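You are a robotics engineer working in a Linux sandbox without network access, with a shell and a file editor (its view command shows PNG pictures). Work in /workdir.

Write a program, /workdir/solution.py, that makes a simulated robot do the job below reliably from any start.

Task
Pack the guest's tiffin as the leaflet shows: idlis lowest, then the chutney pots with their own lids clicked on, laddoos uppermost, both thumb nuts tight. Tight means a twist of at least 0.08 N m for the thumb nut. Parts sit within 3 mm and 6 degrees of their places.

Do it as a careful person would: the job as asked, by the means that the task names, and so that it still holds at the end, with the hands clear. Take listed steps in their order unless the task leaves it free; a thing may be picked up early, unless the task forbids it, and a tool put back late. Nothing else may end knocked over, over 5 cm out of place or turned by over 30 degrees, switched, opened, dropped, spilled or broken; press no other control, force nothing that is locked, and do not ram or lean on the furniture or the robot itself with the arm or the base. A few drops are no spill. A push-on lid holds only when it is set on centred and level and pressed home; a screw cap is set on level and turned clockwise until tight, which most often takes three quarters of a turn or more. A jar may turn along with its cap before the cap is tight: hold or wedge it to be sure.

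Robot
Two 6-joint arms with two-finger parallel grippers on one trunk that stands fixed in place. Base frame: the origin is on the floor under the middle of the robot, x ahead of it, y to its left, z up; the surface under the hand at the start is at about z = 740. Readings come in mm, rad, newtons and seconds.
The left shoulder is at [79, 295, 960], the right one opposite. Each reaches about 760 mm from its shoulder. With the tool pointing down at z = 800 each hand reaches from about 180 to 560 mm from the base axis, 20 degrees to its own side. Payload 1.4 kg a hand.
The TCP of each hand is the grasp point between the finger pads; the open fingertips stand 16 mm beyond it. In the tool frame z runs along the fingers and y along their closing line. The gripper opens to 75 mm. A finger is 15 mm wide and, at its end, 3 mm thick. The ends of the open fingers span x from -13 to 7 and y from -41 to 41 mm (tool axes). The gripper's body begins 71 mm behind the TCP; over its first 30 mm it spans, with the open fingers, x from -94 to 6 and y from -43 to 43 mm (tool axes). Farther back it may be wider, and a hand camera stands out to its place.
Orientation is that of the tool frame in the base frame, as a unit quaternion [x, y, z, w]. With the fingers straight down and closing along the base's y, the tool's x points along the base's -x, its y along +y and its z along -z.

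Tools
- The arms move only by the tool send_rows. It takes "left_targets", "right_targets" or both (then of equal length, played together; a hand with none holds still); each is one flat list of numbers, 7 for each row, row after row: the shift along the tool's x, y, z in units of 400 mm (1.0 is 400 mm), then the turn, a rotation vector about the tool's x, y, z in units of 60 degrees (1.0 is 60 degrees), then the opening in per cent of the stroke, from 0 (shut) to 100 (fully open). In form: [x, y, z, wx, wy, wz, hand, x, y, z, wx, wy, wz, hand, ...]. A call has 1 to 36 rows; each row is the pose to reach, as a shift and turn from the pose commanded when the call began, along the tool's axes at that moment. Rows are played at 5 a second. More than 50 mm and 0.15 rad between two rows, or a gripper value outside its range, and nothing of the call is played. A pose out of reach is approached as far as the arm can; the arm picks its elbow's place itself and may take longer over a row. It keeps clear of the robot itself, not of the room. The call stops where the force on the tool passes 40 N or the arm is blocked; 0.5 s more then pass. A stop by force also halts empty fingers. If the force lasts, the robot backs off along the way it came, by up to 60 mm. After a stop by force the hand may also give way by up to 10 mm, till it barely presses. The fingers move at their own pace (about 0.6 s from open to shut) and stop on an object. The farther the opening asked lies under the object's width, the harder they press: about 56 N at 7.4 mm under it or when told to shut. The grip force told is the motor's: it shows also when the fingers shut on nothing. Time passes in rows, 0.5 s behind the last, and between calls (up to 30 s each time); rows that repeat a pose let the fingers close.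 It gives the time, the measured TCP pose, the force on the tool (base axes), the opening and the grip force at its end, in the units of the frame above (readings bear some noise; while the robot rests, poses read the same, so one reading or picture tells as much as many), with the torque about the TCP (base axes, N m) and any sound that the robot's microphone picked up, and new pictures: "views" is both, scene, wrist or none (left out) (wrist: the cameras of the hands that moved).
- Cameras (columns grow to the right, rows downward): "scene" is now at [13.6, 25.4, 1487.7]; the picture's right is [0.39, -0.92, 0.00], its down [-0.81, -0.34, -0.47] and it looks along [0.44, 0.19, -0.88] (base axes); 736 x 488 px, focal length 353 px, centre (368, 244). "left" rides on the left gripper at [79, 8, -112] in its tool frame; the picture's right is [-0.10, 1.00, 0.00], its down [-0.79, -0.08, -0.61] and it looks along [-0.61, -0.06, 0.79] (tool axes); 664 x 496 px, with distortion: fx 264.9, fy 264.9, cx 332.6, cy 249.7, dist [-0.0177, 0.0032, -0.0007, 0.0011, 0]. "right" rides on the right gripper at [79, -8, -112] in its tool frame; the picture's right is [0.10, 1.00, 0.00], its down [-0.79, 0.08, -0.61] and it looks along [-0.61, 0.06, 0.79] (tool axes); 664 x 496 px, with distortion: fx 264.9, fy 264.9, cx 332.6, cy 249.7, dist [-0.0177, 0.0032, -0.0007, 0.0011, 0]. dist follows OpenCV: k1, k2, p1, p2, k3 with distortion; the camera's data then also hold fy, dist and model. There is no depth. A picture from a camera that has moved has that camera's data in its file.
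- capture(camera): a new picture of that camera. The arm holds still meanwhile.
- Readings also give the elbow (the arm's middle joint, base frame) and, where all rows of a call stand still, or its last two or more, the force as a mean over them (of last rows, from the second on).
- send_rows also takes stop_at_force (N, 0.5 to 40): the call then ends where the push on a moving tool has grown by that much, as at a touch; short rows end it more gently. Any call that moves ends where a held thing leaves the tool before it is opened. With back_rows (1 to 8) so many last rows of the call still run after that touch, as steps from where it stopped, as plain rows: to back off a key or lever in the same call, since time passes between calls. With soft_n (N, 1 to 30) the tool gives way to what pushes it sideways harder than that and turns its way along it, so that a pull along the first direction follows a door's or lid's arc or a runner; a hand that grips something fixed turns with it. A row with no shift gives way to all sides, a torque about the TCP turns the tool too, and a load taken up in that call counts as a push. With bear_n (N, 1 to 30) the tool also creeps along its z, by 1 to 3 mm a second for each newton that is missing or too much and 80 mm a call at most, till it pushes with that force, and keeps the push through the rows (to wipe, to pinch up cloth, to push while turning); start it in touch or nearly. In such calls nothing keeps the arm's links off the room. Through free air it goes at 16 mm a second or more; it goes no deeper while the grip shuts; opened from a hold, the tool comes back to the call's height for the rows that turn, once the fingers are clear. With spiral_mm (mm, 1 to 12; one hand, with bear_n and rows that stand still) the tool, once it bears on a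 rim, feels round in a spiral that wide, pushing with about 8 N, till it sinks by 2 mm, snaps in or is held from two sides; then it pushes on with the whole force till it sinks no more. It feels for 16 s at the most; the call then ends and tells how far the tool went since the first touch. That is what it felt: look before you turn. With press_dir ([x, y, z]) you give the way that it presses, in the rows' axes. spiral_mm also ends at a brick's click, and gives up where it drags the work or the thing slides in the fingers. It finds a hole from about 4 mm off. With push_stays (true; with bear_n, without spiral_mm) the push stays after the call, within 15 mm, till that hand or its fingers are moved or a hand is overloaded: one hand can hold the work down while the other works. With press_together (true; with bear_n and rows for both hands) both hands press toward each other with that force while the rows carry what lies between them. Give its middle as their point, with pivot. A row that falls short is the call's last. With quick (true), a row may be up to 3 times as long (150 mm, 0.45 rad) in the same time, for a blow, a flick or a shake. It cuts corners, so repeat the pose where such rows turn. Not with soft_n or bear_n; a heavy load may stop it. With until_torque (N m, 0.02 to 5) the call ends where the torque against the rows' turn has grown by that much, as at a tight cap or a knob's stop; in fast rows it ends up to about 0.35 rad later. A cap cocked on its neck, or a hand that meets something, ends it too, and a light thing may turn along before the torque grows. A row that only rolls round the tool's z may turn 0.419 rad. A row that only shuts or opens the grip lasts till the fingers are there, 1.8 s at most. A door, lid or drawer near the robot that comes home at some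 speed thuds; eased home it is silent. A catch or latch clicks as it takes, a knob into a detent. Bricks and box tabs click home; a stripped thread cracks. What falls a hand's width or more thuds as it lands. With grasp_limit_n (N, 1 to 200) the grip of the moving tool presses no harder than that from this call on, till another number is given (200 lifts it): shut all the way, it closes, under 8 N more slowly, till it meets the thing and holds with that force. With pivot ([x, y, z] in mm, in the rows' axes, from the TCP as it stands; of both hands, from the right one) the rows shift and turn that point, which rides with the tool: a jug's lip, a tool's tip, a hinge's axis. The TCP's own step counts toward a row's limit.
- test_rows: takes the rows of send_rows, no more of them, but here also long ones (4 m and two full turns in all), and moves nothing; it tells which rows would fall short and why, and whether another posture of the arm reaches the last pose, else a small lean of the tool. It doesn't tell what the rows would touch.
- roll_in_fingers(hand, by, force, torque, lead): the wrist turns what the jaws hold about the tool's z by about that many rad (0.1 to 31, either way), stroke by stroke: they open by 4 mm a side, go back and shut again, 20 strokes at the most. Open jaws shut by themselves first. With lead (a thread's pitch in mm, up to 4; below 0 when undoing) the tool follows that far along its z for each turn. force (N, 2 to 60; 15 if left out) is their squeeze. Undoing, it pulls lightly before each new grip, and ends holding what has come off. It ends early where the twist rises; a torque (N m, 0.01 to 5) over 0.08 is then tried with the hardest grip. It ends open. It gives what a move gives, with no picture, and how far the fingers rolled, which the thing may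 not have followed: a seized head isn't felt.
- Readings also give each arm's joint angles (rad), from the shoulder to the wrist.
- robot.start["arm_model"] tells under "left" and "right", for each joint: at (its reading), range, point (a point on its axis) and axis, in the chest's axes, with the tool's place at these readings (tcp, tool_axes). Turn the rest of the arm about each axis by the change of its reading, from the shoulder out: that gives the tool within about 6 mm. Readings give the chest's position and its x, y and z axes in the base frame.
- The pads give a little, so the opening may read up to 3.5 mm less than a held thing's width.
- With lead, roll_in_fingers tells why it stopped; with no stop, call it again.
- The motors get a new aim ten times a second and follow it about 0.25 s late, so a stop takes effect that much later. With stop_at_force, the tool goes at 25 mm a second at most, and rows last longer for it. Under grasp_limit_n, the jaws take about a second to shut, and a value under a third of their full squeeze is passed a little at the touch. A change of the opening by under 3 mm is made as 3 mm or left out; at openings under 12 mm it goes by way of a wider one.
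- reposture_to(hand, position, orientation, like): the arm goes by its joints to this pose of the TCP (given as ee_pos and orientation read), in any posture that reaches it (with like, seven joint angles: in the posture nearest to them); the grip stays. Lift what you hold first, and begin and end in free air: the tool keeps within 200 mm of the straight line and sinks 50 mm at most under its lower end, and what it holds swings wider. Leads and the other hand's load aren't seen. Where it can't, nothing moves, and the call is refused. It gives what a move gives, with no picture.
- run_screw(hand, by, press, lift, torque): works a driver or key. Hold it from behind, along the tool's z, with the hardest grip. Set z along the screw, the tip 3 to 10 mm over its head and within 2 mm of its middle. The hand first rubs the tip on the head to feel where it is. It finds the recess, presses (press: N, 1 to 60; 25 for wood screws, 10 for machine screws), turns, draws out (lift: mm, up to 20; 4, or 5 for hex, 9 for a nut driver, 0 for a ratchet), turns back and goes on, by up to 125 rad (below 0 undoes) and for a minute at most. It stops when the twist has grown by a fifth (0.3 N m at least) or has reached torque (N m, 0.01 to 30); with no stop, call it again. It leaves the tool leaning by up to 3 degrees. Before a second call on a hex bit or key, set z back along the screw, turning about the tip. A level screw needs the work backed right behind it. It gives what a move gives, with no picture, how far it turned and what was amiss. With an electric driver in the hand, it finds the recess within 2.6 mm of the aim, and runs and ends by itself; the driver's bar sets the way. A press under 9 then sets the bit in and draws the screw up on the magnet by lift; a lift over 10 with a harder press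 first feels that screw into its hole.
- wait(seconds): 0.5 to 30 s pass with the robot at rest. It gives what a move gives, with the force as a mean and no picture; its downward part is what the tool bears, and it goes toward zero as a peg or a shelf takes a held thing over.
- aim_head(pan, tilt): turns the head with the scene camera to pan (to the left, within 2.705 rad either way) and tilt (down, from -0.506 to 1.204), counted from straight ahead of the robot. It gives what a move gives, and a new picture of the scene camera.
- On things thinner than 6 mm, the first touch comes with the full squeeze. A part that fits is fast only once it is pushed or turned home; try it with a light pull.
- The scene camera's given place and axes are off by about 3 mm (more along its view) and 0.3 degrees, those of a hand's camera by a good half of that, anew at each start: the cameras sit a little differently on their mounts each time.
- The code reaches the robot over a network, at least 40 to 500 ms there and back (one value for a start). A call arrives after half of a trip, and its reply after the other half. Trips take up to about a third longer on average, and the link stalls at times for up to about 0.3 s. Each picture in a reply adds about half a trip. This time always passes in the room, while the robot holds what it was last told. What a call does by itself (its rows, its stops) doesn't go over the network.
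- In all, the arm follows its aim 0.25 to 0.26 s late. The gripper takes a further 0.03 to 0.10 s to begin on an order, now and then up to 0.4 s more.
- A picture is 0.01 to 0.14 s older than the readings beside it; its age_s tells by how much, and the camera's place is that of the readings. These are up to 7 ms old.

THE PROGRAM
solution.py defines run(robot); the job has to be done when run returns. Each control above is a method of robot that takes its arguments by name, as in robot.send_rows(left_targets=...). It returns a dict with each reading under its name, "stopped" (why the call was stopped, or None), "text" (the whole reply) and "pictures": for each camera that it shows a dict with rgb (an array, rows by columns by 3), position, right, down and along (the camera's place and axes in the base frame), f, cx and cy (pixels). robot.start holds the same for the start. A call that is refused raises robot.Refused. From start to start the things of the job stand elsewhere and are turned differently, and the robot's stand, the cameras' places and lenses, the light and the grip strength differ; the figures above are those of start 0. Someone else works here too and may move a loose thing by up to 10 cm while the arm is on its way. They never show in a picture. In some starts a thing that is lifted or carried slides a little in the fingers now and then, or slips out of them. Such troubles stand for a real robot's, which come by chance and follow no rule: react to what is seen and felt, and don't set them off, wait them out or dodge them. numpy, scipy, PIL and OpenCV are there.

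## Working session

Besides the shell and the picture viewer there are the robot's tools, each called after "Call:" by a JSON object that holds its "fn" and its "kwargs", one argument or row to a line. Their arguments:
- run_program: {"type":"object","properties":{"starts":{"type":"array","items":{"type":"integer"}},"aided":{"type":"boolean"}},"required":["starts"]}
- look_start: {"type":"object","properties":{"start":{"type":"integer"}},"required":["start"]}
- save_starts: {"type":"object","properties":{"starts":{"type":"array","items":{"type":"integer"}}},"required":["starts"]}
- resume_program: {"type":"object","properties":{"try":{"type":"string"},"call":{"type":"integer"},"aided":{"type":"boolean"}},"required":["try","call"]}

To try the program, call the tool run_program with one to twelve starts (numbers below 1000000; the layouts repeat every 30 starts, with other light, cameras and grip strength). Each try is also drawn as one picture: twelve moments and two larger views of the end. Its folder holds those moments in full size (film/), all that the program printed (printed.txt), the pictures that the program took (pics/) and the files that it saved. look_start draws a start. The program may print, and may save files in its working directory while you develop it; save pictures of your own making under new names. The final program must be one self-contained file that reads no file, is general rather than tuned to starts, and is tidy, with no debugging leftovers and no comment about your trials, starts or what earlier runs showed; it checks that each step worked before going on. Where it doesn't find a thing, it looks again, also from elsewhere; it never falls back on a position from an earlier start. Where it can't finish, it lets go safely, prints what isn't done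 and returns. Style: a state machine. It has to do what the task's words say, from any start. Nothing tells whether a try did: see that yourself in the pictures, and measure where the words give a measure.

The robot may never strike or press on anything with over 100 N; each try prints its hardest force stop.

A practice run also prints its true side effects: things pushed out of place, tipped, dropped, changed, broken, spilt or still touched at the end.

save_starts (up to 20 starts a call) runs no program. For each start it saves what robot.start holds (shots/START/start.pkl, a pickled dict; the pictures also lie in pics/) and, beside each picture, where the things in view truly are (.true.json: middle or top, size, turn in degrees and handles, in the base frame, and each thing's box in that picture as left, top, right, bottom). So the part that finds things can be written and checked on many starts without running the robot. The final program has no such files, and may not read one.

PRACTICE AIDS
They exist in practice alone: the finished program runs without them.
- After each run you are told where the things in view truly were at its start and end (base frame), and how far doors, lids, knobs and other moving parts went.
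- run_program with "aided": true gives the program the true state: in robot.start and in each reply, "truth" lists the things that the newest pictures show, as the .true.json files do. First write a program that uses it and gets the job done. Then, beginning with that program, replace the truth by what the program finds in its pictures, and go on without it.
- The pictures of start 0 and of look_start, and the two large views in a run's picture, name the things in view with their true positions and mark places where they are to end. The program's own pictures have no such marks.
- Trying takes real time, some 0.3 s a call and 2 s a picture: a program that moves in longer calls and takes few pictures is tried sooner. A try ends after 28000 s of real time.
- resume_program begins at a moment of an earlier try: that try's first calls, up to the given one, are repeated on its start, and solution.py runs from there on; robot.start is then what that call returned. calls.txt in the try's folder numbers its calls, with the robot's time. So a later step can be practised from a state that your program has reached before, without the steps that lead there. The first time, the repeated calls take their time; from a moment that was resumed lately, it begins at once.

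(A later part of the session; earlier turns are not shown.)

```bash
cd /workdir; cat src/05_belief.py src/06_world.py
```

```text
# ------------------------------------------------------------------ estimation

class Belief:
    """A Kalman filter's joint covariance.  The estimates themselves live in their owners."""

    def __init__(self):
        self.P = np.zeros((0, 0))
        self.owners = []

    def enrol(self, owner, sigmas):
        start = len(self.P)
        owner.slot = slice(start, start + len(sigmas))
        self.P = np.pad(self.P, (0, len(sigmas)))
        self.owners.append(owner)
        self.loosen(owner, sigmas)

    def loosen(self, owner, sigmas):
        self.P[owner.slot, owner.slot] += np.diag(np.square(sigmas))

    def fade(self, owner, kept, sigmas):
        """Keeps only a share of what is known about an error that wanders."""
        self.P[owner.slot] *= kept
        self.P[:, owner.slot] *= kept
        self.loosen(owner, np.sqrt(1 - kept ** 2) * np.asarray(sigmas))

    def redefine(self, owner, slopes):
        """Makes an owner's error the given linear function of all errors."""
        self.P[owner.slot] = slopes @ self.P
        self.P[:, owner.slot] = self.P @ slopes.T

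    def surprises(self, measures):
        """For each measure (slopes, misfit), how badly it agrees with the belief and all the others."""
        H, misfit = np.vstack([m[0] for m in measures]), np.concatenate([m[1] for m in measures])
        weight = np.linalg.inv(H @ self.P @ H.T + np.eye(len(H)))
        pull, ends = weight @ misfit, np.cumsum([0] + [len(m[1]) for m in measures])
        return [pull[a:b] @ np.linalg.solve(weight[a:b, a:b], pull[a:b]) for a, b in zip(ends, ends[1:])]

    def update(self, measure):
        """Takes in a measurement of unit noise; measure() gives its slopes and misfit as things stand."""
        taken = np.zeros(len(self.P))
        for _ in range(3):
            H, misfit = measure()
            gain = np.linalg.solve(H @ self.P @ H.T + np.eye(len(H)), H @ self.P).T
            step = gain @ (misfit + H @ taken) - taken
            for owner in self.owners:
                owner.correct(step[owner.slot])
            taken += step
            if np.abs(step).max() < 0.5:
                break
        self.P -= gain @ H @ self.P
        self.P = (self.P + self.P.T) / 2


def spread(tilt, yaw, side, height):
    """Standard deviations of a twist, from degrees and mm."""
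    return np.array([tilt * DEG, tilt * DEG, yaw * DEG, side, side, height])


class Body:
    """A rigid body whose pose on its parent (or in the room) is uncertain."""

    def __init__(self, belief, parent, local, sigmas):
        self.belief, self.parent, self.local = belief, parent, local
        belief.enrol(self, sigmas)

    def correct(self, step):
        self.local = nudged(self.local, step)

    def pose(self):
        return self.local if self.parent is None else self.parent.pose() @ self.local

    def slopes(self):
        """How this body's twist in the room depends on all errors."""
        if self.parent is None:
            J, axes = np.zeros((6, len(self.belief.P))), np.eye(6)
        else:
            above = self.parent.pose()
            J, axes = lever(above[:3, :3] @ self.local[:3, 3]) @ self.parent.slopes(), in_axes(above)
        J[:, self.slot] += axes
        return J

    def seen_from(self, other):
        """This body's pose in the axes of another, and the slopes of that."""
        mine = self.pose()
        if other is None:
            return mine, self.slopes()
        theirs = other.pose()
        J = self.slopes() - lever(mine[:3, 3] - theirs[:3, 3]) @ other.slopes()
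        return inverse(theirs) @ mine, in_axes(theirs).T @ J

    def doubt(self, other=None):
        """Standard deviations of this body's twist in the axes of another."""
        J = self.seen_from(other)[1]
        return np.sqrt(np.sum(J @ self.belief.P * J, axis=1))

    def pass_to(self, parent, sigmas):
        """Rides on another parent from now on; the change may have shifted it."""
        self.local, J = self.seen_from(parent)
        self.parent = parent
        self.belief.redefine(self, J)
        self.belief.loosen(self, sigmas)

    def reset(self, parent, local, sigmas):
        self.parent, self.local = parent, local
        self.belief.fade(self, 0.0, sigmas)

    def loosen(self, sigmas, pivot):
        """Allows for a turn about a point (parent's axes), and for a shift."""
        root = lever(self.local[:3, 3] - pivot) * sigmas
        self.belief.P[self.slot, self.slot] += root @ root.T


class Linkage:
    """Tells where an arm's tool truly is: its joints are off their zeros, sag and have play.

    The errors are six joint offsets, the sag of three joints, the swivel's play, and the base's lean and shift.
    """

    PLAY = 0.12 * DEG
    USUAL = np.r_[np.array([0, 0, 0, 0, 0, 0, 0.38, 0.95, 0, 0.1, 0, -0.7]) * DEG, 0, 0, 1]
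    SIGMAS = np.r_[np.array([0.35, 0.4, 0.4, 2.8, 2.1, 2.4, 0.12, 0.3, 0.4, 0.03, 0.2, 0.4]) * DEG, 3.5, 4.0, 2.0]

    def __init__(self, belief, chain):
        self.belief, self.chain = belief, chain
        self.errors = self.USUAL
        self.q, self.reading, self.flank, self.memo = chain.at, chain.tool, 0.0, None
        belief.enrol(self, self.SIGMAS)

    def correct(self, step):
        self.errors, self.memo = self.errors + step, None

    def read(self, q, reading):
        swing = self.chain.angles(reading)[0] - self.chain.angles(self.reading)[0]
        self.flank = np.clip(self.flank - swing / self.PLAY, -1, 1)
        self.q, self.reading, self.memo = q, reading, None

    def bent(self, q, reading):
        """The true pose for a reading, and how its twist depends on the errors."""
        nominal, points, axes = self.chain.frames(q)
        loads = np.sum(np.cross(carry(nominal, GRIPPER_MIDDLE) - points, -UP) * axes, axis=1) / 300
        at_joints, at_base = np.zeros((2, 6, len(self.errors)))
        at_joints[:, :10] = np.c_[np.eye(6), np.diag(loads)[:, [1, 3, 4]], np.eye(6)[0] * self.flank]
        at_base[[0, 1, 3, 4, 5], 10:] = np.eye(5)
        at_joints[0, 4], at_base[3, 3] = 0.28, 250.0    # the readings make up for most of the way that the wrist strays
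        true, points, axes = self.chain.frames(q + at_joints @ self.errors)
        true, base = true @ inverse(nominal) @ reading, pose(np.eye(3), self.chain.base)
        turning = np.c_[axes, np.cross(axes, true[:3, 3] - points)].T
        J = turning @ at_joints + lever(true[:3, 3] - self.chain.base) @ at_base
        return nudged(base, at_base @ self.errors) @ inverse(base) @ true, J

    def reading_for(self, true):
        """What the arm must read for its tool to be truly at this pose."""
        reading = true
        for _ in range(3):
            q = self.chain.solve(reading)
            if np.isnan(q).any():
                break
            reading = reading @ inverse(self.bent(q, reading)[0]) @ true
        return reading

    def pose(self):
        self.memo = self.memo or self.bent(self.q, self.reading)
        return self.memo[0]

    def slopes(self):
        self.pose()
        J = np.zeros((6, len(self.belief.P)))
        J[:, self.slot] = self.memo[1]
        return J


# ------------------------------------------------------------------ the table and what is on it

LYING = spread(0.1, 10, 15, 0.2)
WANDER = spread(0.09, 0.09, 0.35, 0.35)
SLIDING = spread(1.0, 1.0, 0.6, 0.6) * [1, 1, 1, 1, 0.3, 1]
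TRUSTED, SURE, AT_ODDS = 0.55, 0.75, 30.0


class Thing(Body):
    def __init__(self, belief, kind):
        super().__init__(belief, None, np.eye(4), LYING)
        self.kind = kind
        self.doubted = False    # it was not seen where it should have been
        self.pinch = None       # where it is held, tool axes

    @property
    def held(self):
        return self.parent is not None and not isinstance(self.parent, Thing)

    @property
    def loose(self):
        return self.parent is None

    def jolt(self, share=1.0):
        """Allows for this thing's having been bumped, or having slid in the fingers."""
        if self.held:
            self.loosen(5 * share * SLIDING, self.pinch)
        elif self.loose:
            self.belief.loosen(self, share * spread(0, 5, 8, 0))
        else:
            self.belief.loosen(self, share * (spread(1, 1, 0.7, 1.5) if self.kind.skin is None else spread(3, 0, 3, 1)))
            self.parent.jolt(share if self.parent.loose or self.kind.skin is None else 0.5 * share)

    def hides(self, eye, points):
        """Which of these points (base frame) this thing covers for an eye above them."""
        back = inverse(self.pose())
        points, rays = carry(back, points), carry(back, eye) - carry(back, points)
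        rays /= norm(rays)[:, None]
        z, climb = points[:, 2], rays[:, 2]
        hidden = np.zeros(len(points), bool)
        for x, bore, radius, low, high, rounding in self.kind.drums:
            start, flat = points[:, :2] - [x, 0], rays[:, :2]
            a, b = np.sum(flat * flat, axis=1) + 1e-9, np.sum(start * flat, axis=1)
            room = b * b - a * (np.sum(start * start, axis=1) - (radius + 0.7 - 0.15 * rounding) ** 2)
            near, far = ((-b + sign * np.sqrt(np.maximum(room, 0))) / a for sign in (-1, 1))
            entry = np.where((norm(start) < bore) & (z > low), far, np.maximum(near, 4))
            hidden |= (room > 0) & (far > 4) & (z + entry * climb < high - 0.2 * rounding) & (z + far * climb > low)
        return hidden


def opened(mask, size):
    """What remains of a region of the plan when all that is narrower than `size` is taken away."""
    return cv2.morphologyEx(mask.astype(np.uint8), cv2.MORPH_OPEN, square(size)) > 0


def distance_to(mask):
    """The distance from a region of the plan, negative within it."""
    outside, inside = (cv2.distanceTransform(m.astype(np.uint8), cv2.DIST_L2, 5) for m in (~mask, mask))
    return np.clip(CELL * (outside - inside), -200, 200)


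def hull_of(xy):
    mask = np.zeros(PLAN.shape[:2], np.uint8)
    if len(xy):
        cv2.fillConvexPoly(mask, cv2.convexHull(np.round(cells(xy)).astype(np.int32)), 1)
    return mask > 0


class Room:
    """The fixed things on and around the table, as the head sees them.

    Large pale things (walls, leaflets) count as tall and may lean away; others count as low.
    """

    def __init__(self):
        self.bare, self.green, self.pale = np.zeros((3, *PLAN.shape[:2]), bool)
        self.tall, self.low, self.tray = np.full((3, *PLAN.shape[:2]), 200, np.float32)
        self.front, self.eye = PLAN[0, 0, 0], None

    def take_in(self, picture, lens):
        colours, shown = plan_view(picture, lens, TABLE_Z + 5)
        self.bare |= shown & (likeness(colours, "table") > 0.5) & (colours.mean(axis=2) > 40)
        self.green |= shown & (likeness(colours, "tray") > 0.5)
        self.pale |= shown & (colours[..., 2] > 1.07 * colours[..., 0]) & (colours.mean(axis=2) > 60)
        self.eye = lens[:3, 3]

    def work_out(self, things):
        """Makes the maps of distances, leaving out what the known things hide."""
        for thing in things:
            for solid in [solid for solid in thing.kind.drums if solid[2] > ROD_RADIUS]:
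                points = carry(thing.pose(), skin_of([solid], 8.0))
                shadow = self.eye + (points - self.eye) * (self.eye[2] - TABLE_Z) / (self.eye[2] - points[:, 2:])
                self.bare |= hull_of(np.vstack([points, shadow])[:, :2])
        _, labels, stats, _ = cv2.connectedComponentsWithStats(opened(self.green, 8).astype(np.uint8))
        tray = hull_of(PLAN[(labels > 0) & (stats[labels, cv2.CC_STAT_AREA] * CELL ** 2 > 8000)])
        solid = ~opened(self.bare, 22) & (distance_to(tray) > 12)
        share = (~solid).mean(axis=1)
        first = np.argmax(share > 0.6 * share.max())
        solid[:first + 8] = opened(solid, 60)[first + 8]
        solid = opened(solid, 20)
        tall = opened(solid & ~opened(~self.pale, 70), 110)
        self.front = PLAN[first, 0, 0]
        self.tall, self.low, self.tray = distance_to(tall), distance_to(solid), distance_to(tray)

    def gaps(self, points):
        """How far points are from the robot's stand, from the fixed things and from the tray's rim."""
        x, y, z = points.T
        height, at = z - TABLE_Z, cells(points[:, :2])
        return np.minimum.reduce([np.maximum(x - 150, z - 925), x - 90,
                                  sample(self.tall, cells(np.c_[x - 0.6 * height, y])) + 8,
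                                  np.maximum(sample(self.low, at) + 0.3 * height, height - 110),
                                  np.maximum(np.abs(sample(self.tray, at) + 4) - 4, height - 10)])

    def free(self, points):
        """How far within the bare table these places lie."""
        at = cells(points[..., :2])
        return np.minimum.reduce([points[..., 0] - self.front, sample(self.low, at), sample(self.tray, at)])


def adrift(camera):
    """Whether too little is known of a camera's axes to look for each thing by itself."""
    return norm(camera.doubt()[:3]) > 1.2 * DEG


class World:
    """All that is known of the things, and the means to learn more from a picture."""

    def __init__(self):
        self.belief = Belief()
        self.things = []
        self.missing = [Thing(self.belief, kind) for kind in KINDS for _ in range(kind.count)]
        self.room = Room()

    def of_kind(self, kind):
        return [thing for thing in self.things if thing.kind is kind]

    def lose(self, thing):
        self.things.remove(thing)
        self.missing.append(thing)
        thing.reset(None, thing.pose(), LYING)

    def measure(self, camera, body, sighting):
        placed, J = body.seen_from(camera)
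        return sighting.root @ J, sighting.pull - sighting.root @ twist_between(sighting.placed, placed)

    def take_in(self, camera, pairs):
        """Updates the belief with pairs of a body and its sighting."""
        def measure():
            slopes, misfits = zip(*(self.measure(camera, *pair) for pair in pairs))
            return np.vstack(slopes), np.concatenate(misfits)
        if pairs:
            self.belief.update(measure)

    def in_plain_view(self, camera, kind, placed, things):
        """A test for points (camera axes) of a part at this pose: that none of these things covers them."""
        lens = camera.pose()
        way = placed[:3, 3] - lens[:3, 3]
        between = [other for other in things if norm(np.cross(other.pose()[:3, 3] - lens[:3, 3], way)) / norm(way)
                   < other.kind.radius + kind.radius + other.kind.height + kind.height]

        def visible(points):
            points = carry(lens, points)
            return ~np.any([np.zeros(len(points), bool)] + [other.hides(lens[:3, 3], points) for other in between], axis=0)
        return visible

    def uncovered(self, camera, thing):
        others = [other for other in self.things if other is not thing or thing.kind.skin is None]
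        return self.in_plain_view(camera, thing.kind, thing.pose(), others)

    def slack(self, camera, thing):
        """A thing's pose in a camera's axes, and generously how far it may be off."""
        placed, J = thing.seen_from(camera)
        root = in_axes(inverse(camera.pose())) * spread(0.3, 0.5, 1.0, 1.0)
        return placed, 2 * J @ self.belief.P @ J.T + root @ root.T

    def orient(self, picture, camera):
        """Finds how a camera that is not yet calibrated looks at the known things."""
        contours = []
        for thing in self.things:
            placed = thing.seen_from(camera)[0]
            if 60 < placed[2, 3] and norm(placed[:3, 3]) < 520:
                points, _, normals, seen = in_view(picture, thing.kind, placed, None)
                some = slice(None, None, 1 + len(points) // 24)
                if seen > 0.5:
                    contours.append((thing.kind.colour, carry(placed, points[some]), normals[some]))
        if contours:
            J = in_axes(camera.pose()).T @ camera.slopes()
            return seek(picture, contours, np.zeros(3), 1.5 * J @ self.belief.P @ J.T, 700)
        return np.zeros(6)

    def recognise(self, picture, thing, placed, slack, visible, least):
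        sighting = fit(picture, thing.kind, placed, slack, visible)
        if sighting and sighting.support > least and sighting.seen > 0.25 and (sighting.fill > 0.25 or not thing.loose):
            return sighting

    def follow(self, picture, camera):
        """Refines all things that a picture shows; gives the sightings that agree with each other."""
        lost_bearings = adrift(camera)
        turned_by = nudged(np.eye(4), self.orient(picture, camera)) if lost_bearings else np.eye(4)
        found, shares = {}, {}
        for thing in self.things:
            placed, slack = self.slack(camera, thing)
            if lost_bearings:
                placed, slack = turned_by @ placed, np.diag(spread(1.5, 1.5, 5, 5) ** 2)
            visible = None if lost_bearings else self.uncovered(camera, thing)
            shares[thing] = in_view(picture, thing.kind, placed, visible)[3] if placed[2, 3] > 40 else 0.0
            if shares[thing] > 0.2 and (sighting := self.recognise(picture, thing, placed, slack, visible, TRUSTED)):
                found[thing] = sighting
        while found:
            surprises = self.belief.surprises([self.measure(camera, *pair) for pair in found.items()])
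            if max(surprises) < AT_ODDS:
                break
            del found[list(found)[np.argmax(surprises)]]
        if lost_bearings and len(found) < max(3, sum(share > 0.7 for share in shares.values()) / 2):
            return {}
        self.take_in(camera, list(found.items()))
        for thing in sorted(shares, key=lambda thing: -shares[thing] * thing.kind.radius):
            if thing not in found and shares[thing] > 0.35 and (sighting := self.trace(picture, camera, thing)):
                found[thing] = sighting
            if thing in found or shares[thing] > 0.7:
                thing.doubted = thing not in found
        return found

    def trace(self, picture, camera, thing):
        """Looks for a thing a little way off its place."""
        calm = self.belief.P.copy()
        thing.jolt()
        sighting = self.recognise(picture, thing, *self.slack(camera, thing), self.uncovered(camera, thing), SURE)
        if sighting and sighting.seen > 0.35 and self.belief.surprises([self.measure(camera, thing, sighting)])[0] < AT_ODDS:
            self.take_in(camera, [(thing, sighting)])
            return sighting
        self.belief.P = calm

    def discover(self, picture, camera, wanted, least=SURE):
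        """Looks all over a picture for things that are missing or are not where they were."""
        lens, wanted, found = camera.pose(), list(wanted), {}
        root = in_axes(inverse(lens)) * spread(0.4, 8, 5, 3)

        def lying_at(placed):
            return [thing for thing in self.things if not thing.held and footprint(thing.kind, thing.pose(), placed[:2, 3], 5)]

        others = [thing for thing in self.things if thing not in wanted]
        sightings = []
        for kind in [kind for kind in KINDS if any(thing.kind is kind for thing in wanted)]:
            for placed in candidates(picture, lens, kind):
                if not set(lying_at(placed)) & set(others) and lies_free(picture, kind, inverse(lens) @ placed) > 0.4:
                    sightings.append(fit(picture, kind, inverse(lens) @ placed, root @ root.T,
                                         self.in_plain_view(camera, kind, placed, others)))
        for sighting in sorted(filter(None, sightings), key=lambda s: -merit(picture, s)):
            placed = lens @ sighting.placed
            placed = pose(rot_z(yaw_of(placed)), [*placed[:2, 3], sighting.kind.floor])
            ofkind = [thing for thing in wanted if thing.kind is sighting.kind]
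            if merit(picture, sighting) < least or not ofkind or not set(lying_at(placed)) <= set(wanted):
                continue
            thing = min(ofkind, key=lambda t: 150.0 if t in self.missing else norm(t.pose()[:3, 3] - placed[:3, 3]))
            for other in lying_at(placed):
                self.lose(other)
            if thing in self.missing:
                self.missing.remove(thing)
                self.things.append(thing)
            wanted.remove(thing)
            thing.reset(None, placed, LYING)
            thing.doubted, found[thing] = False, sighting
            self.take_in(camera, [(thing, sighting)])
        return found

    def unaccounted(self):
        bases = [thing.parent for thing in self.things]
        return self.missing + [thing for thing in self.things if thing.doubted and thing.loose and thing not in bases]


class Hand:
    """The estimate of where one gripper and its camera truly are."""

    def __init__(self, world, start, side):
        self.world, self.side = world, side
        self.chain = Chain(start, side)
        self.linkage = Linkage(world.belief, self.chain)
        self.tool = Body(world.belief, self.linkage, np.eye(4), WANDER)
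        mount = inverse(self.chain.tool) @ Picture(start["pictures"][side], np.ones(3)).given
        self.camera = Body(world.belief, self.tool, mount, spread(0.2, 0.2, 1.6, 1.6))
        self.width, self.whites = STROKE, []

    @property
    def calibrated(self):
        return not adrift(self.camera)

    def read(self, reply):
        reading = pose(Rotation.from_quat(reply[self.side + "_orientation"]).as_matrix(), reply[self.side + "_ee_pos"])
        moved = twist_between(self.linkage.reading, reading)
        way = norm(moved[3:]) + 200 * norm(moved[:3])
        self.width = reply[self.side + "_width"]
        if way > 0.6:
            self.linkage.read(np.array(reply[self.side + "_joint angles"])[Chain.MOVING], reading)
            kept = 0.93 * np.exp(-way / 200)
            self.tool.local = blend(np.eye(4), self.tool.local, kept)
            self.world.belief.fade(self.tool, kept, WANDER)

    def picture(self, reply):
        """The hand camera's picture; its first pictures, from high above, tell the table's colour."""
        if len(self.whites) < 5:
            self.whites.append(Picture(reply["pictures"][self.side]).white)
        picture = Picture(reply["pictures"][self.side], np.median(self.whites, axis=0))
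        picture.hide_hand(inverse(self.camera.local), self.width)
        return picture

    def find_fingers(self, picture):
        """Learns how the camera sits from the outline of the fully open fingers."""
        sighting = fit(picture, FINGERS, inverse(self.camera.local), np.diag(spread(0.2, 0.2, 2, 2) ** 2))
        if sighting and sighting.support > 0.7:
            self.world.take_in(self.camera, [(self.tool, sighting)])


class Head:
    def __init__(self, world):
        self.world = world
        self.neck = Body(world.belief, None, np.eye(4), np.zeros(6))
        self.camera = Body(world.belief, self.neck, np.eye(4), spread(0.3, 0.3, 2.5, 4.0))

    def picture(self, reply):
        picture = Picture(reply["pictures"]["scene"])
        self.neck.reset(None, picture.given, spread(0.05, 0.05, 0.5, 0.5))
        return picture
```

```bash
cd /workdir; cat src/07_planning.py src/08_arm.py
```

```text
# ------------------------------------------------------------------ planning

LEEWAY = 0.05           # rad that joints keep from their limits
PITCHES = np.array([0, 8, 16, 24, 32, 39, 45]) * DEG
HOVER = 45.0            # way of the fingers from the first look to the grasp
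ELBOW_ROOM = 30.0       # that the frame keeps from other things
WRIST_OFFSET = 44.0     # of the roll axis from the fingertips


@dataclass
class Grip:
    """How a kind of part is taken."""
    height: float       # of the pinch above the part's foot
    depth: float        # of the fingertips below the pinch
    width: float        # of the part between the fingers
    gap: float          # how much wider the fingers come
    force: float
    give: float = 0.0   # how far it may be set down out of level and still settle
    weight: float = 0.2


GRIPS = {FRAME: Grip(ROD_TOP - 28, 12, 6, 24, 200, weight=3.3), TIN: Grip(TIN_TOP - 12, 12, 3, 20, 200, weight=0.8),
         LID: Grip(KNOB_TOP - 8, 7, 2 * KNOB_RADIUS, 18, 50), HANDLE: Grip(GRIP_Z, 9, 2 * GRIP_RADIUS, 18, 50),
         IDLI: Grip(10.5, 4.5, 40, 12, 1.5, 17 * DEG), LADDOO: Grip(16, 4.5, 32, 12, 1.5, 9 * DEG),
         NUT: Grip(8, 5, 23, 14, 25), **{pot: Grip(21, 6, 36, 14, 14) for pot in POTS},
         **{cap: Grip(6.5, 4.5, 40, 14, 14) for cap in CAPS}}


def pinch_point(pitch, depth):
    """The point between the fingers that lies so far above their lowest corner."""
    middle = FINGER_X - 7.0 + 2.5 * pitch
    return np.array([middle, 0, FINGER_END - (depth - (FINGER_X - middle) * np.sin(pitch)) / np.cos(pitch)])


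def grasps(kind):
    """Tool poses in a part's axes, by family; those of a family differ only by the part's symmetry."""
    grip = GRIPS[kind]
    if kind is TIN:
        holds = [((TIN_RADIUS - 2) * heading(a), a + side * 90 * DEG)
                 for a in np.arange(60, 121, 10) * DEG for side in (1, -1)]
    elif kind is FRAME:
        holds = [(ROD_X * heading(0), side * a) for a in np.arange(70, 111, 20) * DEG for side in (1, -1)]
    else:
        holds = [(np.zeros(3), yaw) for yaw in (np.arange(0, 180, 15) * DEG if kind is LID else [0.0])]
    families = []
    for (point, yaw), pitch in itertools.product(holds, PITCHES):
        R = tool_axes(yaw, pitch)
        families.append(symmetries(kind) @ pose(R, point + grip.height * UP - R @ pinch_point(pitch, grip.depth)))
    return np.array(families)


def symmetries(kind):
    return np.array([pose(rot_z(a), np.zeros(3)) for a in np.arange(0, 360, 180 if kind.skin is None else 10) * DEG])


def pinch_of(kind, grasp):
    """The point of a part (its own axes) at which a grasp pinches it."""
    return carry(grasp, pinch_point(pitch_of(grasp), GRIPS[kind].depth))


def pitch_of(tool):
    return np.arccos(np.clip(-tool[..., 2, 2], -1, 1))


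def backed_off(tool, way):
    return shifted(tool, -way * tool[:3, 2])


class Clutter:
    """All that a hand has to stay clear of."""

    FAR = 25.0

    def __init__(self, world, without=()):
        self.room = world.room
        drums = []
        for thing in world.things:
            if thing not in without and not thing.held:
                for x, bore, radius, low, high, rounding in thing.kind.drums:
                    foot = carry(thing.pose(), [x, 0, 0])
                    drums.append([*foot[:2], bore, radius, foot[2] + low, foot[2] + high, rounding])
        self.drums = np.array(drums).reshape(-1, 7)

    def gap(self, points, table=TABLE_Z):
        """The least distance from these points to anything."""
        least = min(self.FAR, points[:, 2].min() - table, self.room.gaps(points).min())
        points = points[points[:, 2] < self.drums[:, 5].max(initial=0) + self.FAR]
        if not len(points):
            return least
        low, high = points.min(axis=0) - self.FAR, points.max(axis=0) + self.FAR
        reach = self.drums[:, 3:4]
        near = np.all((self.drums[:, :2] + reach > low[:2]) & (self.drums[:, :2] - reach < high[:2]), axis=1)
        for x, y, bore, radius, foot, top, rounding in self.drums[near & (self.drums[:, 5] > low[2])]:
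            px, py, pz = points[points[:, 2] < top + least].T
            if len(px):
                r = np.hypot(px - x, py - y)
                side = np.maximum(r - radius, bore - r) + rounding
                up = np.maximum(pz - top, foot - pz) + rounding
                outside = np.hypot(np.maximum(side, 0), np.maximum(up, 0))
                least = min(least, (outside + np.minimum(np.maximum(side, up), 0)).min() - rounding)
        return least

    def gap_along(self, poses, points, table=TABLE_Z, enough=-np.inf):
        least = self.FAR
        for T in poses:
            least = min(least, self.gap(carry(T, points), table))
            if least < enough:
                break
        return least


def straight(start, end, spacing):
    twist = twist_between(start, end)
    count = int(max(norm(twist[3:]), 100 * norm(twist[:3])) / spacing) + 1
    return np.array([nudged(start, twist * k / count) for k in range(count + 1)])


def strain(hand, poses):
    """The cost of working near the arm's limits at these poses; endless beyond them."""
    leeway = hand.chain.leeway(hand.chain.solve(poses) - hand.linkage.errors[:6]).min(axis=0)
    return np.where(leeway > LEEWAY, 3 * np.clip(1 - leeway / 0.25, 0, 1) ** 2, np.inf)


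def crowding(gap):
    """The cost of passing something at this distance."""
    return np.inf if gap < -1.5 else 12 * np.exp(-gap / 2.5)


def cheapest(costs, extra):
    """The least of costs[i] + extra(i) with its index; extra is dear to work out and never negative."""
    best = (np.inf, None)
    for i in np.argsort(costs):
        if costs[i] >= best[0] - 0.2:
            break
        best = min(best, (costs[i] + extra(i), i), key=lambda pair: pair[0])
    return best


def best_pick(hand, clutter, kind, tools):
    """Of these tool poses, the best to come in to and to lift a part from: cost and index."""
    hovers = tools.copy()
    hovers[:, :3, 3] += 10 * UP - HOVER * tools[:, :3, 2]
    points = hand_points(GRIPS[kind].width + GRIPS[kind].gap)
    return cheapest(strain(hand, np.array([tools, hovers])), lambda i: crowding(
        clutter.gap_along(straight(tools[i], hovers[i], 20), points, TABLE_Z - 8, -1.5)))


def best_place(hand, clutter, kind, tools, rise, extra=0.0):
    """Of these tool poses, the best to come straight down to from `rise` above: cost and index."""
    tops = tools.copy()
    tops[:, 2, 3] += rise
    points = hand_points(GRIPS[kind].width + 5)
    return cheapest(strain(hand, np.array([tools, tops])) + extra,
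                    lambda i: crowding(clutter.gap(carry(tools[i], points), TABLE_Z - 8)))


def rise_over(clutter, place):
    """How far over its place a part must be to be clear of all around it."""
    near = norm(clutter.drums[:, :2] - place[:2, 3]) - clutter.drums[:, 3] < 100
    return max(clutter.drums[near, 5].max(initial=TABLE_Z) + 14 - place[2, 3], 30.0)


def leanings(kind):
    """Turns about the closing line by which a part may be set down out of level."""
    give = GRIPS[kind].give
    return np.unique(np.clip(np.array([0, 8.5, 17, -8.5, -17]) * DEG, -give, give))


def leaned(tools, lean, pinch):
    """Tool poses turned about the closing line through a point (tool axes)."""
    R = rot([0, -lean, 0])
    return tools @ pose(R, pinch - R @ pinch)


def plan_place(hand, clutter, kind, place, in_hand):
    """Cost and the part's pose for setting it down at `place` as it sits in the hand."""
    level = place @ symmetries(kind) @ inverse(in_hand)
    pinch = carry(in_hand, GRIPS[kind].height * UP)
    tools = np.concatenate([leaned(level, lean, pinch) for lean in leanings(kind)])
    extra = np.repeat(np.abs(leanings(kind)) / (5 * DEG), len(level))
    cost, index = best_place(hand, clutter, kind, tools, rise_over(clutter, place), extra)
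    return cost, None if index is None else tools[index] @ in_hand


def plan_transfer(hand, world, thing, place):
    """Cost and grasp (tool pose in the thing's axes) for bringing a thing to a place."""
    kind, before, after = thing.kind, Clutter(world), Clutter(world, without=[thing])
    families, chosen = grasps(kind), {}

    def both_ends_cost(i):
        cost, index = best_pick(hand, before, kind, thing.pose() @ families[i])
        if index is None:
            return np.inf
        chosen[i] = families[i][index]
        return cost + plan_place(hand, after, kind, place, inverse(chosen[i]))[0]

    cost, best = cheapest(pitch_of(families[:, 0]) / (20 * DEG), both_ends_cost)
    return cost, chosen.get(best) if np.isfinite(cost) else None


def lifted(hand, T, height):
    """T raised to a height, and drawn toward the shoulder as far as the arm's reach demands."""
    inward = np.r_[hand.chain.base[:2] - T[:2, 3], 0]
    poses = np.array([shifted(T, max(height - T[2, 3], 0) * UP + share * inward) for share in np.arange(0, 0.6, 0.02)])
    reached = np.isfinite(strain(hand, poses[None]))
    return poses[np.argmax(reached)] if reached.any() else None


def swing(hand, start, end, spacing=12.0):
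    """The tool's way between two poses when all joints turn evenly."""
    first, last = hand.chain.solve(np.array([start, end]))
    count = int(max(norm(end[:3, 3] - start[:3, 3]), 150 * np.abs(last - first).max()) / spacing) + 1
    return np.array([start] + [hand.chain.forward(first + (last - first) * k / count) for k in range(1, count)] + [end])


def plan_route(hand, clutter, start, goal, points):
    """Legs from start to goal, as low as they are clear; None if there is no way."""
    ends = min(clutter.gap(carry(T, points)) for T in (start, goal))
    best, best_gap = None, min(ends, 3.0) - 2.0
    for height in (0, 830, 870, 910, 950, 985, 1020, 1060):
        stops = [start, lifted(hand, start, height), lifted(hand, goal, height), goal]
        if any(stop is None for stop in stops) or np.isnan(hand.chain.solve(np.array(stops))).any():
            continue
        legs = [straight(*stops[:2], 12.0), swing(hand, *stops[1:3]), straight(*stops[2:], 12.0)]
        gap = min(clutter.gap_along(legs[1], points, enough=best_gap) - 8,
                  *(clutter.gap_along(leg[1:-1], points) + max(0, 10 - ends) for leg in legs[::2]))
        if gap > best_gap:
            best, best_gap = legs, gap
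        if gap >= 9:
            break
    return best


def table_spots(xs, ys, yaws):
    return np.array([pose(rot_z(yaw), [x, y, TABLE_Z]) for x in xs for y in ys for yaw in yaws])


def spot_gaps(world, thing, spots):
    """For each spot, how far a thing set down there lies within the bare table, and from each other thing."""
    rim = thing.kind.bulk[thing.kind.bulk[:, 2] == 0]
    points = rim @ spots[:, :3, :3].transpose(0, 2, 1) + spots[:, None, :3, 3]
    gaps = {}
    for other in world.things:
        if other is not thing and not other.held:
            gaps[other] = np.min([norm(spots[:, :2, 3] + x * spots[:, :2, 0] - carry(other.pose(), [at, 0, 0])[:2]) - radius - reach
                                  for x, _, radius, *_ in thing.kind.drums for at, _, reach, *_ in other.kind.drums], axis=0)
    return world.room.free(points).min(axis=1), gaps


def remoteness(hands, spots):
    """The cost of working at these spots with all of these hands."""
    way = np.max([norm(spots[:, :2, 3] - hand.chain.base[:2]) for hand in hands], axis=0)
    return np.maximum(way - 400, 0) / 12 + np.maximum(310 - spots[:, 0, 3], 0) / 8


def plan_stand(world, hands, frame):
    """Where the frame is to stand so that both hands reach all of it, and the things in the way there."""
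    spots = np.concatenate([[frame.pose()], table_spots(range(270, 460, 10), range(-120, 180, 10), np.arange(0, 180, 15) * DEG)])
    free, gaps = spot_gaps(world, frame, spots)
    cost = remoteness(hands, spots) + 1e3 * (free < 6)
    for x in (ROD_X + WRIST_OFFSET, -ROD_X - WRIST_OFFSET):
        cost += 3 * np.min([remoteness([hand], spots @ pose(np.eye(3), [x, 0, 0])) for hand in hands], axis=0)
    cost[1:] += 2
    for other, gap in gaps.items():
        fixed = other.kind.floor > TABLE_Z or other.kind is TIN
        cost += np.where(gap < ELBOW_ROOM, 1e3 if fixed else 5.0, 3 * np.clip((65 - gap) / (65 - ELBOW_ROOM), 0, 1) ** 2)
    best = np.argmin(cost)
    return spots[best], [other for other, gap in gaps.items() if gap[best] < ELBOW_ROOM]


def plan_aside(world, hands, thing, stand):
    """Free spots, best first, where these hands can take a thing up again with the fingers straight down."""
    spots = table_spots(range(250, 560, 15), range(-420, 430, 15), np.arange(0, 180, 45 if thing.kind.skin is None else 180) * DEG)
    free, gaps = spot_gaps(world, thing, spots)
    gap = np.min([*gaps.values(), norm(spots[:, :2, 3] - stand[:2, 3]) - FRAME.radius - thing.kind.radius - 25], axis=0)
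    cost = remoteness(hands, spots) + 1e3 * (free < 10) + 1e3 * (gap < 20) + np.maximum(55 - gap, 0) / 6
    return [spots[i] for i in np.argsort(cost)[:40:8] if cost[i] < 1e3]


# ------------------------------------------------------------------ moving

class Setback(Exception):
    """A step did not go as planned."""


class Arm(Hand):
    """Moves one hand to true poses, and keeps the estimate up to date while it does."""

    MOST_ROWS = 36
    STIFFNESS = np.array([80, 80, 80, 10, 10, 10]) * 1e3    # of the joints, N mm per rad

    def __init__(self, robot, world, side):
        super().__init__(world, robot.start, side)
        self.robot, self.reply = robot, robot.start
        self.command = self.chain.tool
        self.opening = STROKE
        self.load = None
        self.parked = False

    def pose(self):
        return self.tool.pose()

    def take(self, reply):
        self.reply = reply
        self.read(reply)
        if reply["stopped"] or "out of reach" in reply["text"]:
            self.command = self.linkage.reading
        return reply

    def play(self, commands, openings=None, **options):
        """Sends commanded poses as rows, up to the first stop."""
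        self.parked = False
        openings = [self.opening] * len(commands) if openings is None else openings
        for first in range(0, len(commands), self.MOST_ROWS):
            rows, origin = [], inverse(self.command)
            for command, opening in list(zip(commands, openings))[first:first + self.MOST_ROWS]:
                step = origin @ command
                rows += [*step[:3, 3] / 400, *rotvec(step[:3, :3]) / (60 * DEG), 100 * opening / STROKE]
                self.command, self.opening = command, opening
            reply = self.take(self.robot.send_rows(**{self.side + "_targets": [float(v) for v in rows]}, **options))
            if reply["stopped"]:
                break
        return self.reply

    def reading_for(self, true):
        return self.linkage.reading_for(true @ inverse(self.tool.local))

    def travel(self, legs, stride=28.0, lead=0.0, **options):
        """Follows legs of true poses, easing in and out of each; `lead` keeps that share of the present lag."""
        ahead = twist_between(self.burdened(self.linkage.reading), self.command)
        commands = []
        for leg in legs:
            steps = np.array([twist_between(a, b) for a, b in itertools.pairwise(leg)])
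            way = np.r_[0, np.cumsum(np.maximum(norm(steps[:, 3:]), 300 * norm(steps[:, :3])))]
            if way[-1] < 0.5:
                continue
            count = int(way[-1] / stride + 2.5)
            speeds = np.minimum(np.minimum(np.arange(count), np.arange(count)[::-1]) + 1, 3)
            for station in np.interp(np.cumsum(speeds) / speeds.sum() * way[-1], way, np.arange(len(leg))):
                index = min(int(station), len(leg) - 2)
                true = nudged(leg[index], steps[index] * (station - index))
                commands.append(nudged(self.burdened(self.reading_for(true)), lead * ahead))
        return self.play(commands + commands[-1:], **options) if commands else self.reply

    def slide(self, goal, stride=6.0, **options):
        """Goes straight and slowly to a pose nearby."""
        return self.travel([straight(self.pose(), goal, 10.0)], stride, lead=0.7, **options)

    def miss(self, goal, marks):
        """How far points on the tool lie from where they would at the goal, sideways counting most."""
        return norm((carry(self.pose(), marks) - carry(goal, marks)) * [1, 1, 0.5]).max()

    def settle(self, goal, marks, tolerance=0.5, tries=5):
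        """Works off the lag of the soft joints."""
        for _ in range(tries):
            if self.miss(goal, marks) < tolerance:
                break
            twist = 0.7 * twist_between(self.pose(), goal)
            twist *= min(1.0, 6.0 / max(norm(twist[3:]), 100 * norm(twist[:3])))
            self.play([nudged(self.command, twist * share) for share in (0.5, 1.0, 1.0)])
        return self.miss(goal, marks)

    def points(self):
        """Points all over the hand and what it holds."""
        points = hand_points(round(max(self.width, self.opening)))
        return points if self.load is None else np.vstack([points, carry(self.load.local, self.load.kind.bulk)])

    def go(self, goal):
        """Goes to a pose by a way that is clear of everything."""
        legs = plan_route(self, Clutter(self.world), self.pose(), goal, self.points())
        if legs is None:
            raise Setback("no clear way for the %s hand" % self.side)
        if self.travel(legs)["stopped"]:
            raise Setback("the %s hand was stopped: %s" % (self.side, self.reply["stopped"]))

    def set_fingers(self, opening, force=200, rows=2):
        return self.play([self.command] * rows, [float(np.clip(opening, 0, STROKE))] * rows, grasp_limit_n=force)

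    def bearing(self, start, force, point):
        """The command that makes the soft joints bear down on a point of the tool where `start` holds them."""
        q = self.chain.solve(start)
        if np.isnan(q).any():
            return start
        _, points, axes = self.chain.frames(q)
        moments = np.sum(np.cross(carry(start, point) - points, -force * UP) * axes, axis=1)
        return self.chain.forward(q + moments / self.STIFFNESS)

    def burdened(self, command, share=1.0):
        """The same for holding up the load."""
        if self.load is None:
            return command
        return self.bearing(command, -share * GRIPS[self.load.kind].weight, self.load.local[:3, 3])

    def look(self, least=SURE):
        """Takes a picture and learns from it; gives the things that it shows."""
        picture = self.picture(self.play([self.command], views="wrist"))
        found = self.world.follow(picture, self.camera)
        if self.calibrated:
            found.update(self.world.discover(picture, self.camera, self.world.unaccounted(), least))
        return found

    def park(self):
        """Goes high up, out of the other arm's way and the head's view."""
        if not self.parked:
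            self.go(pose(tool_axes(0, 80 * DEG), self.chain.base * [1, 1, 0] + [330, 0, 1270]))
            self.parked = True
```

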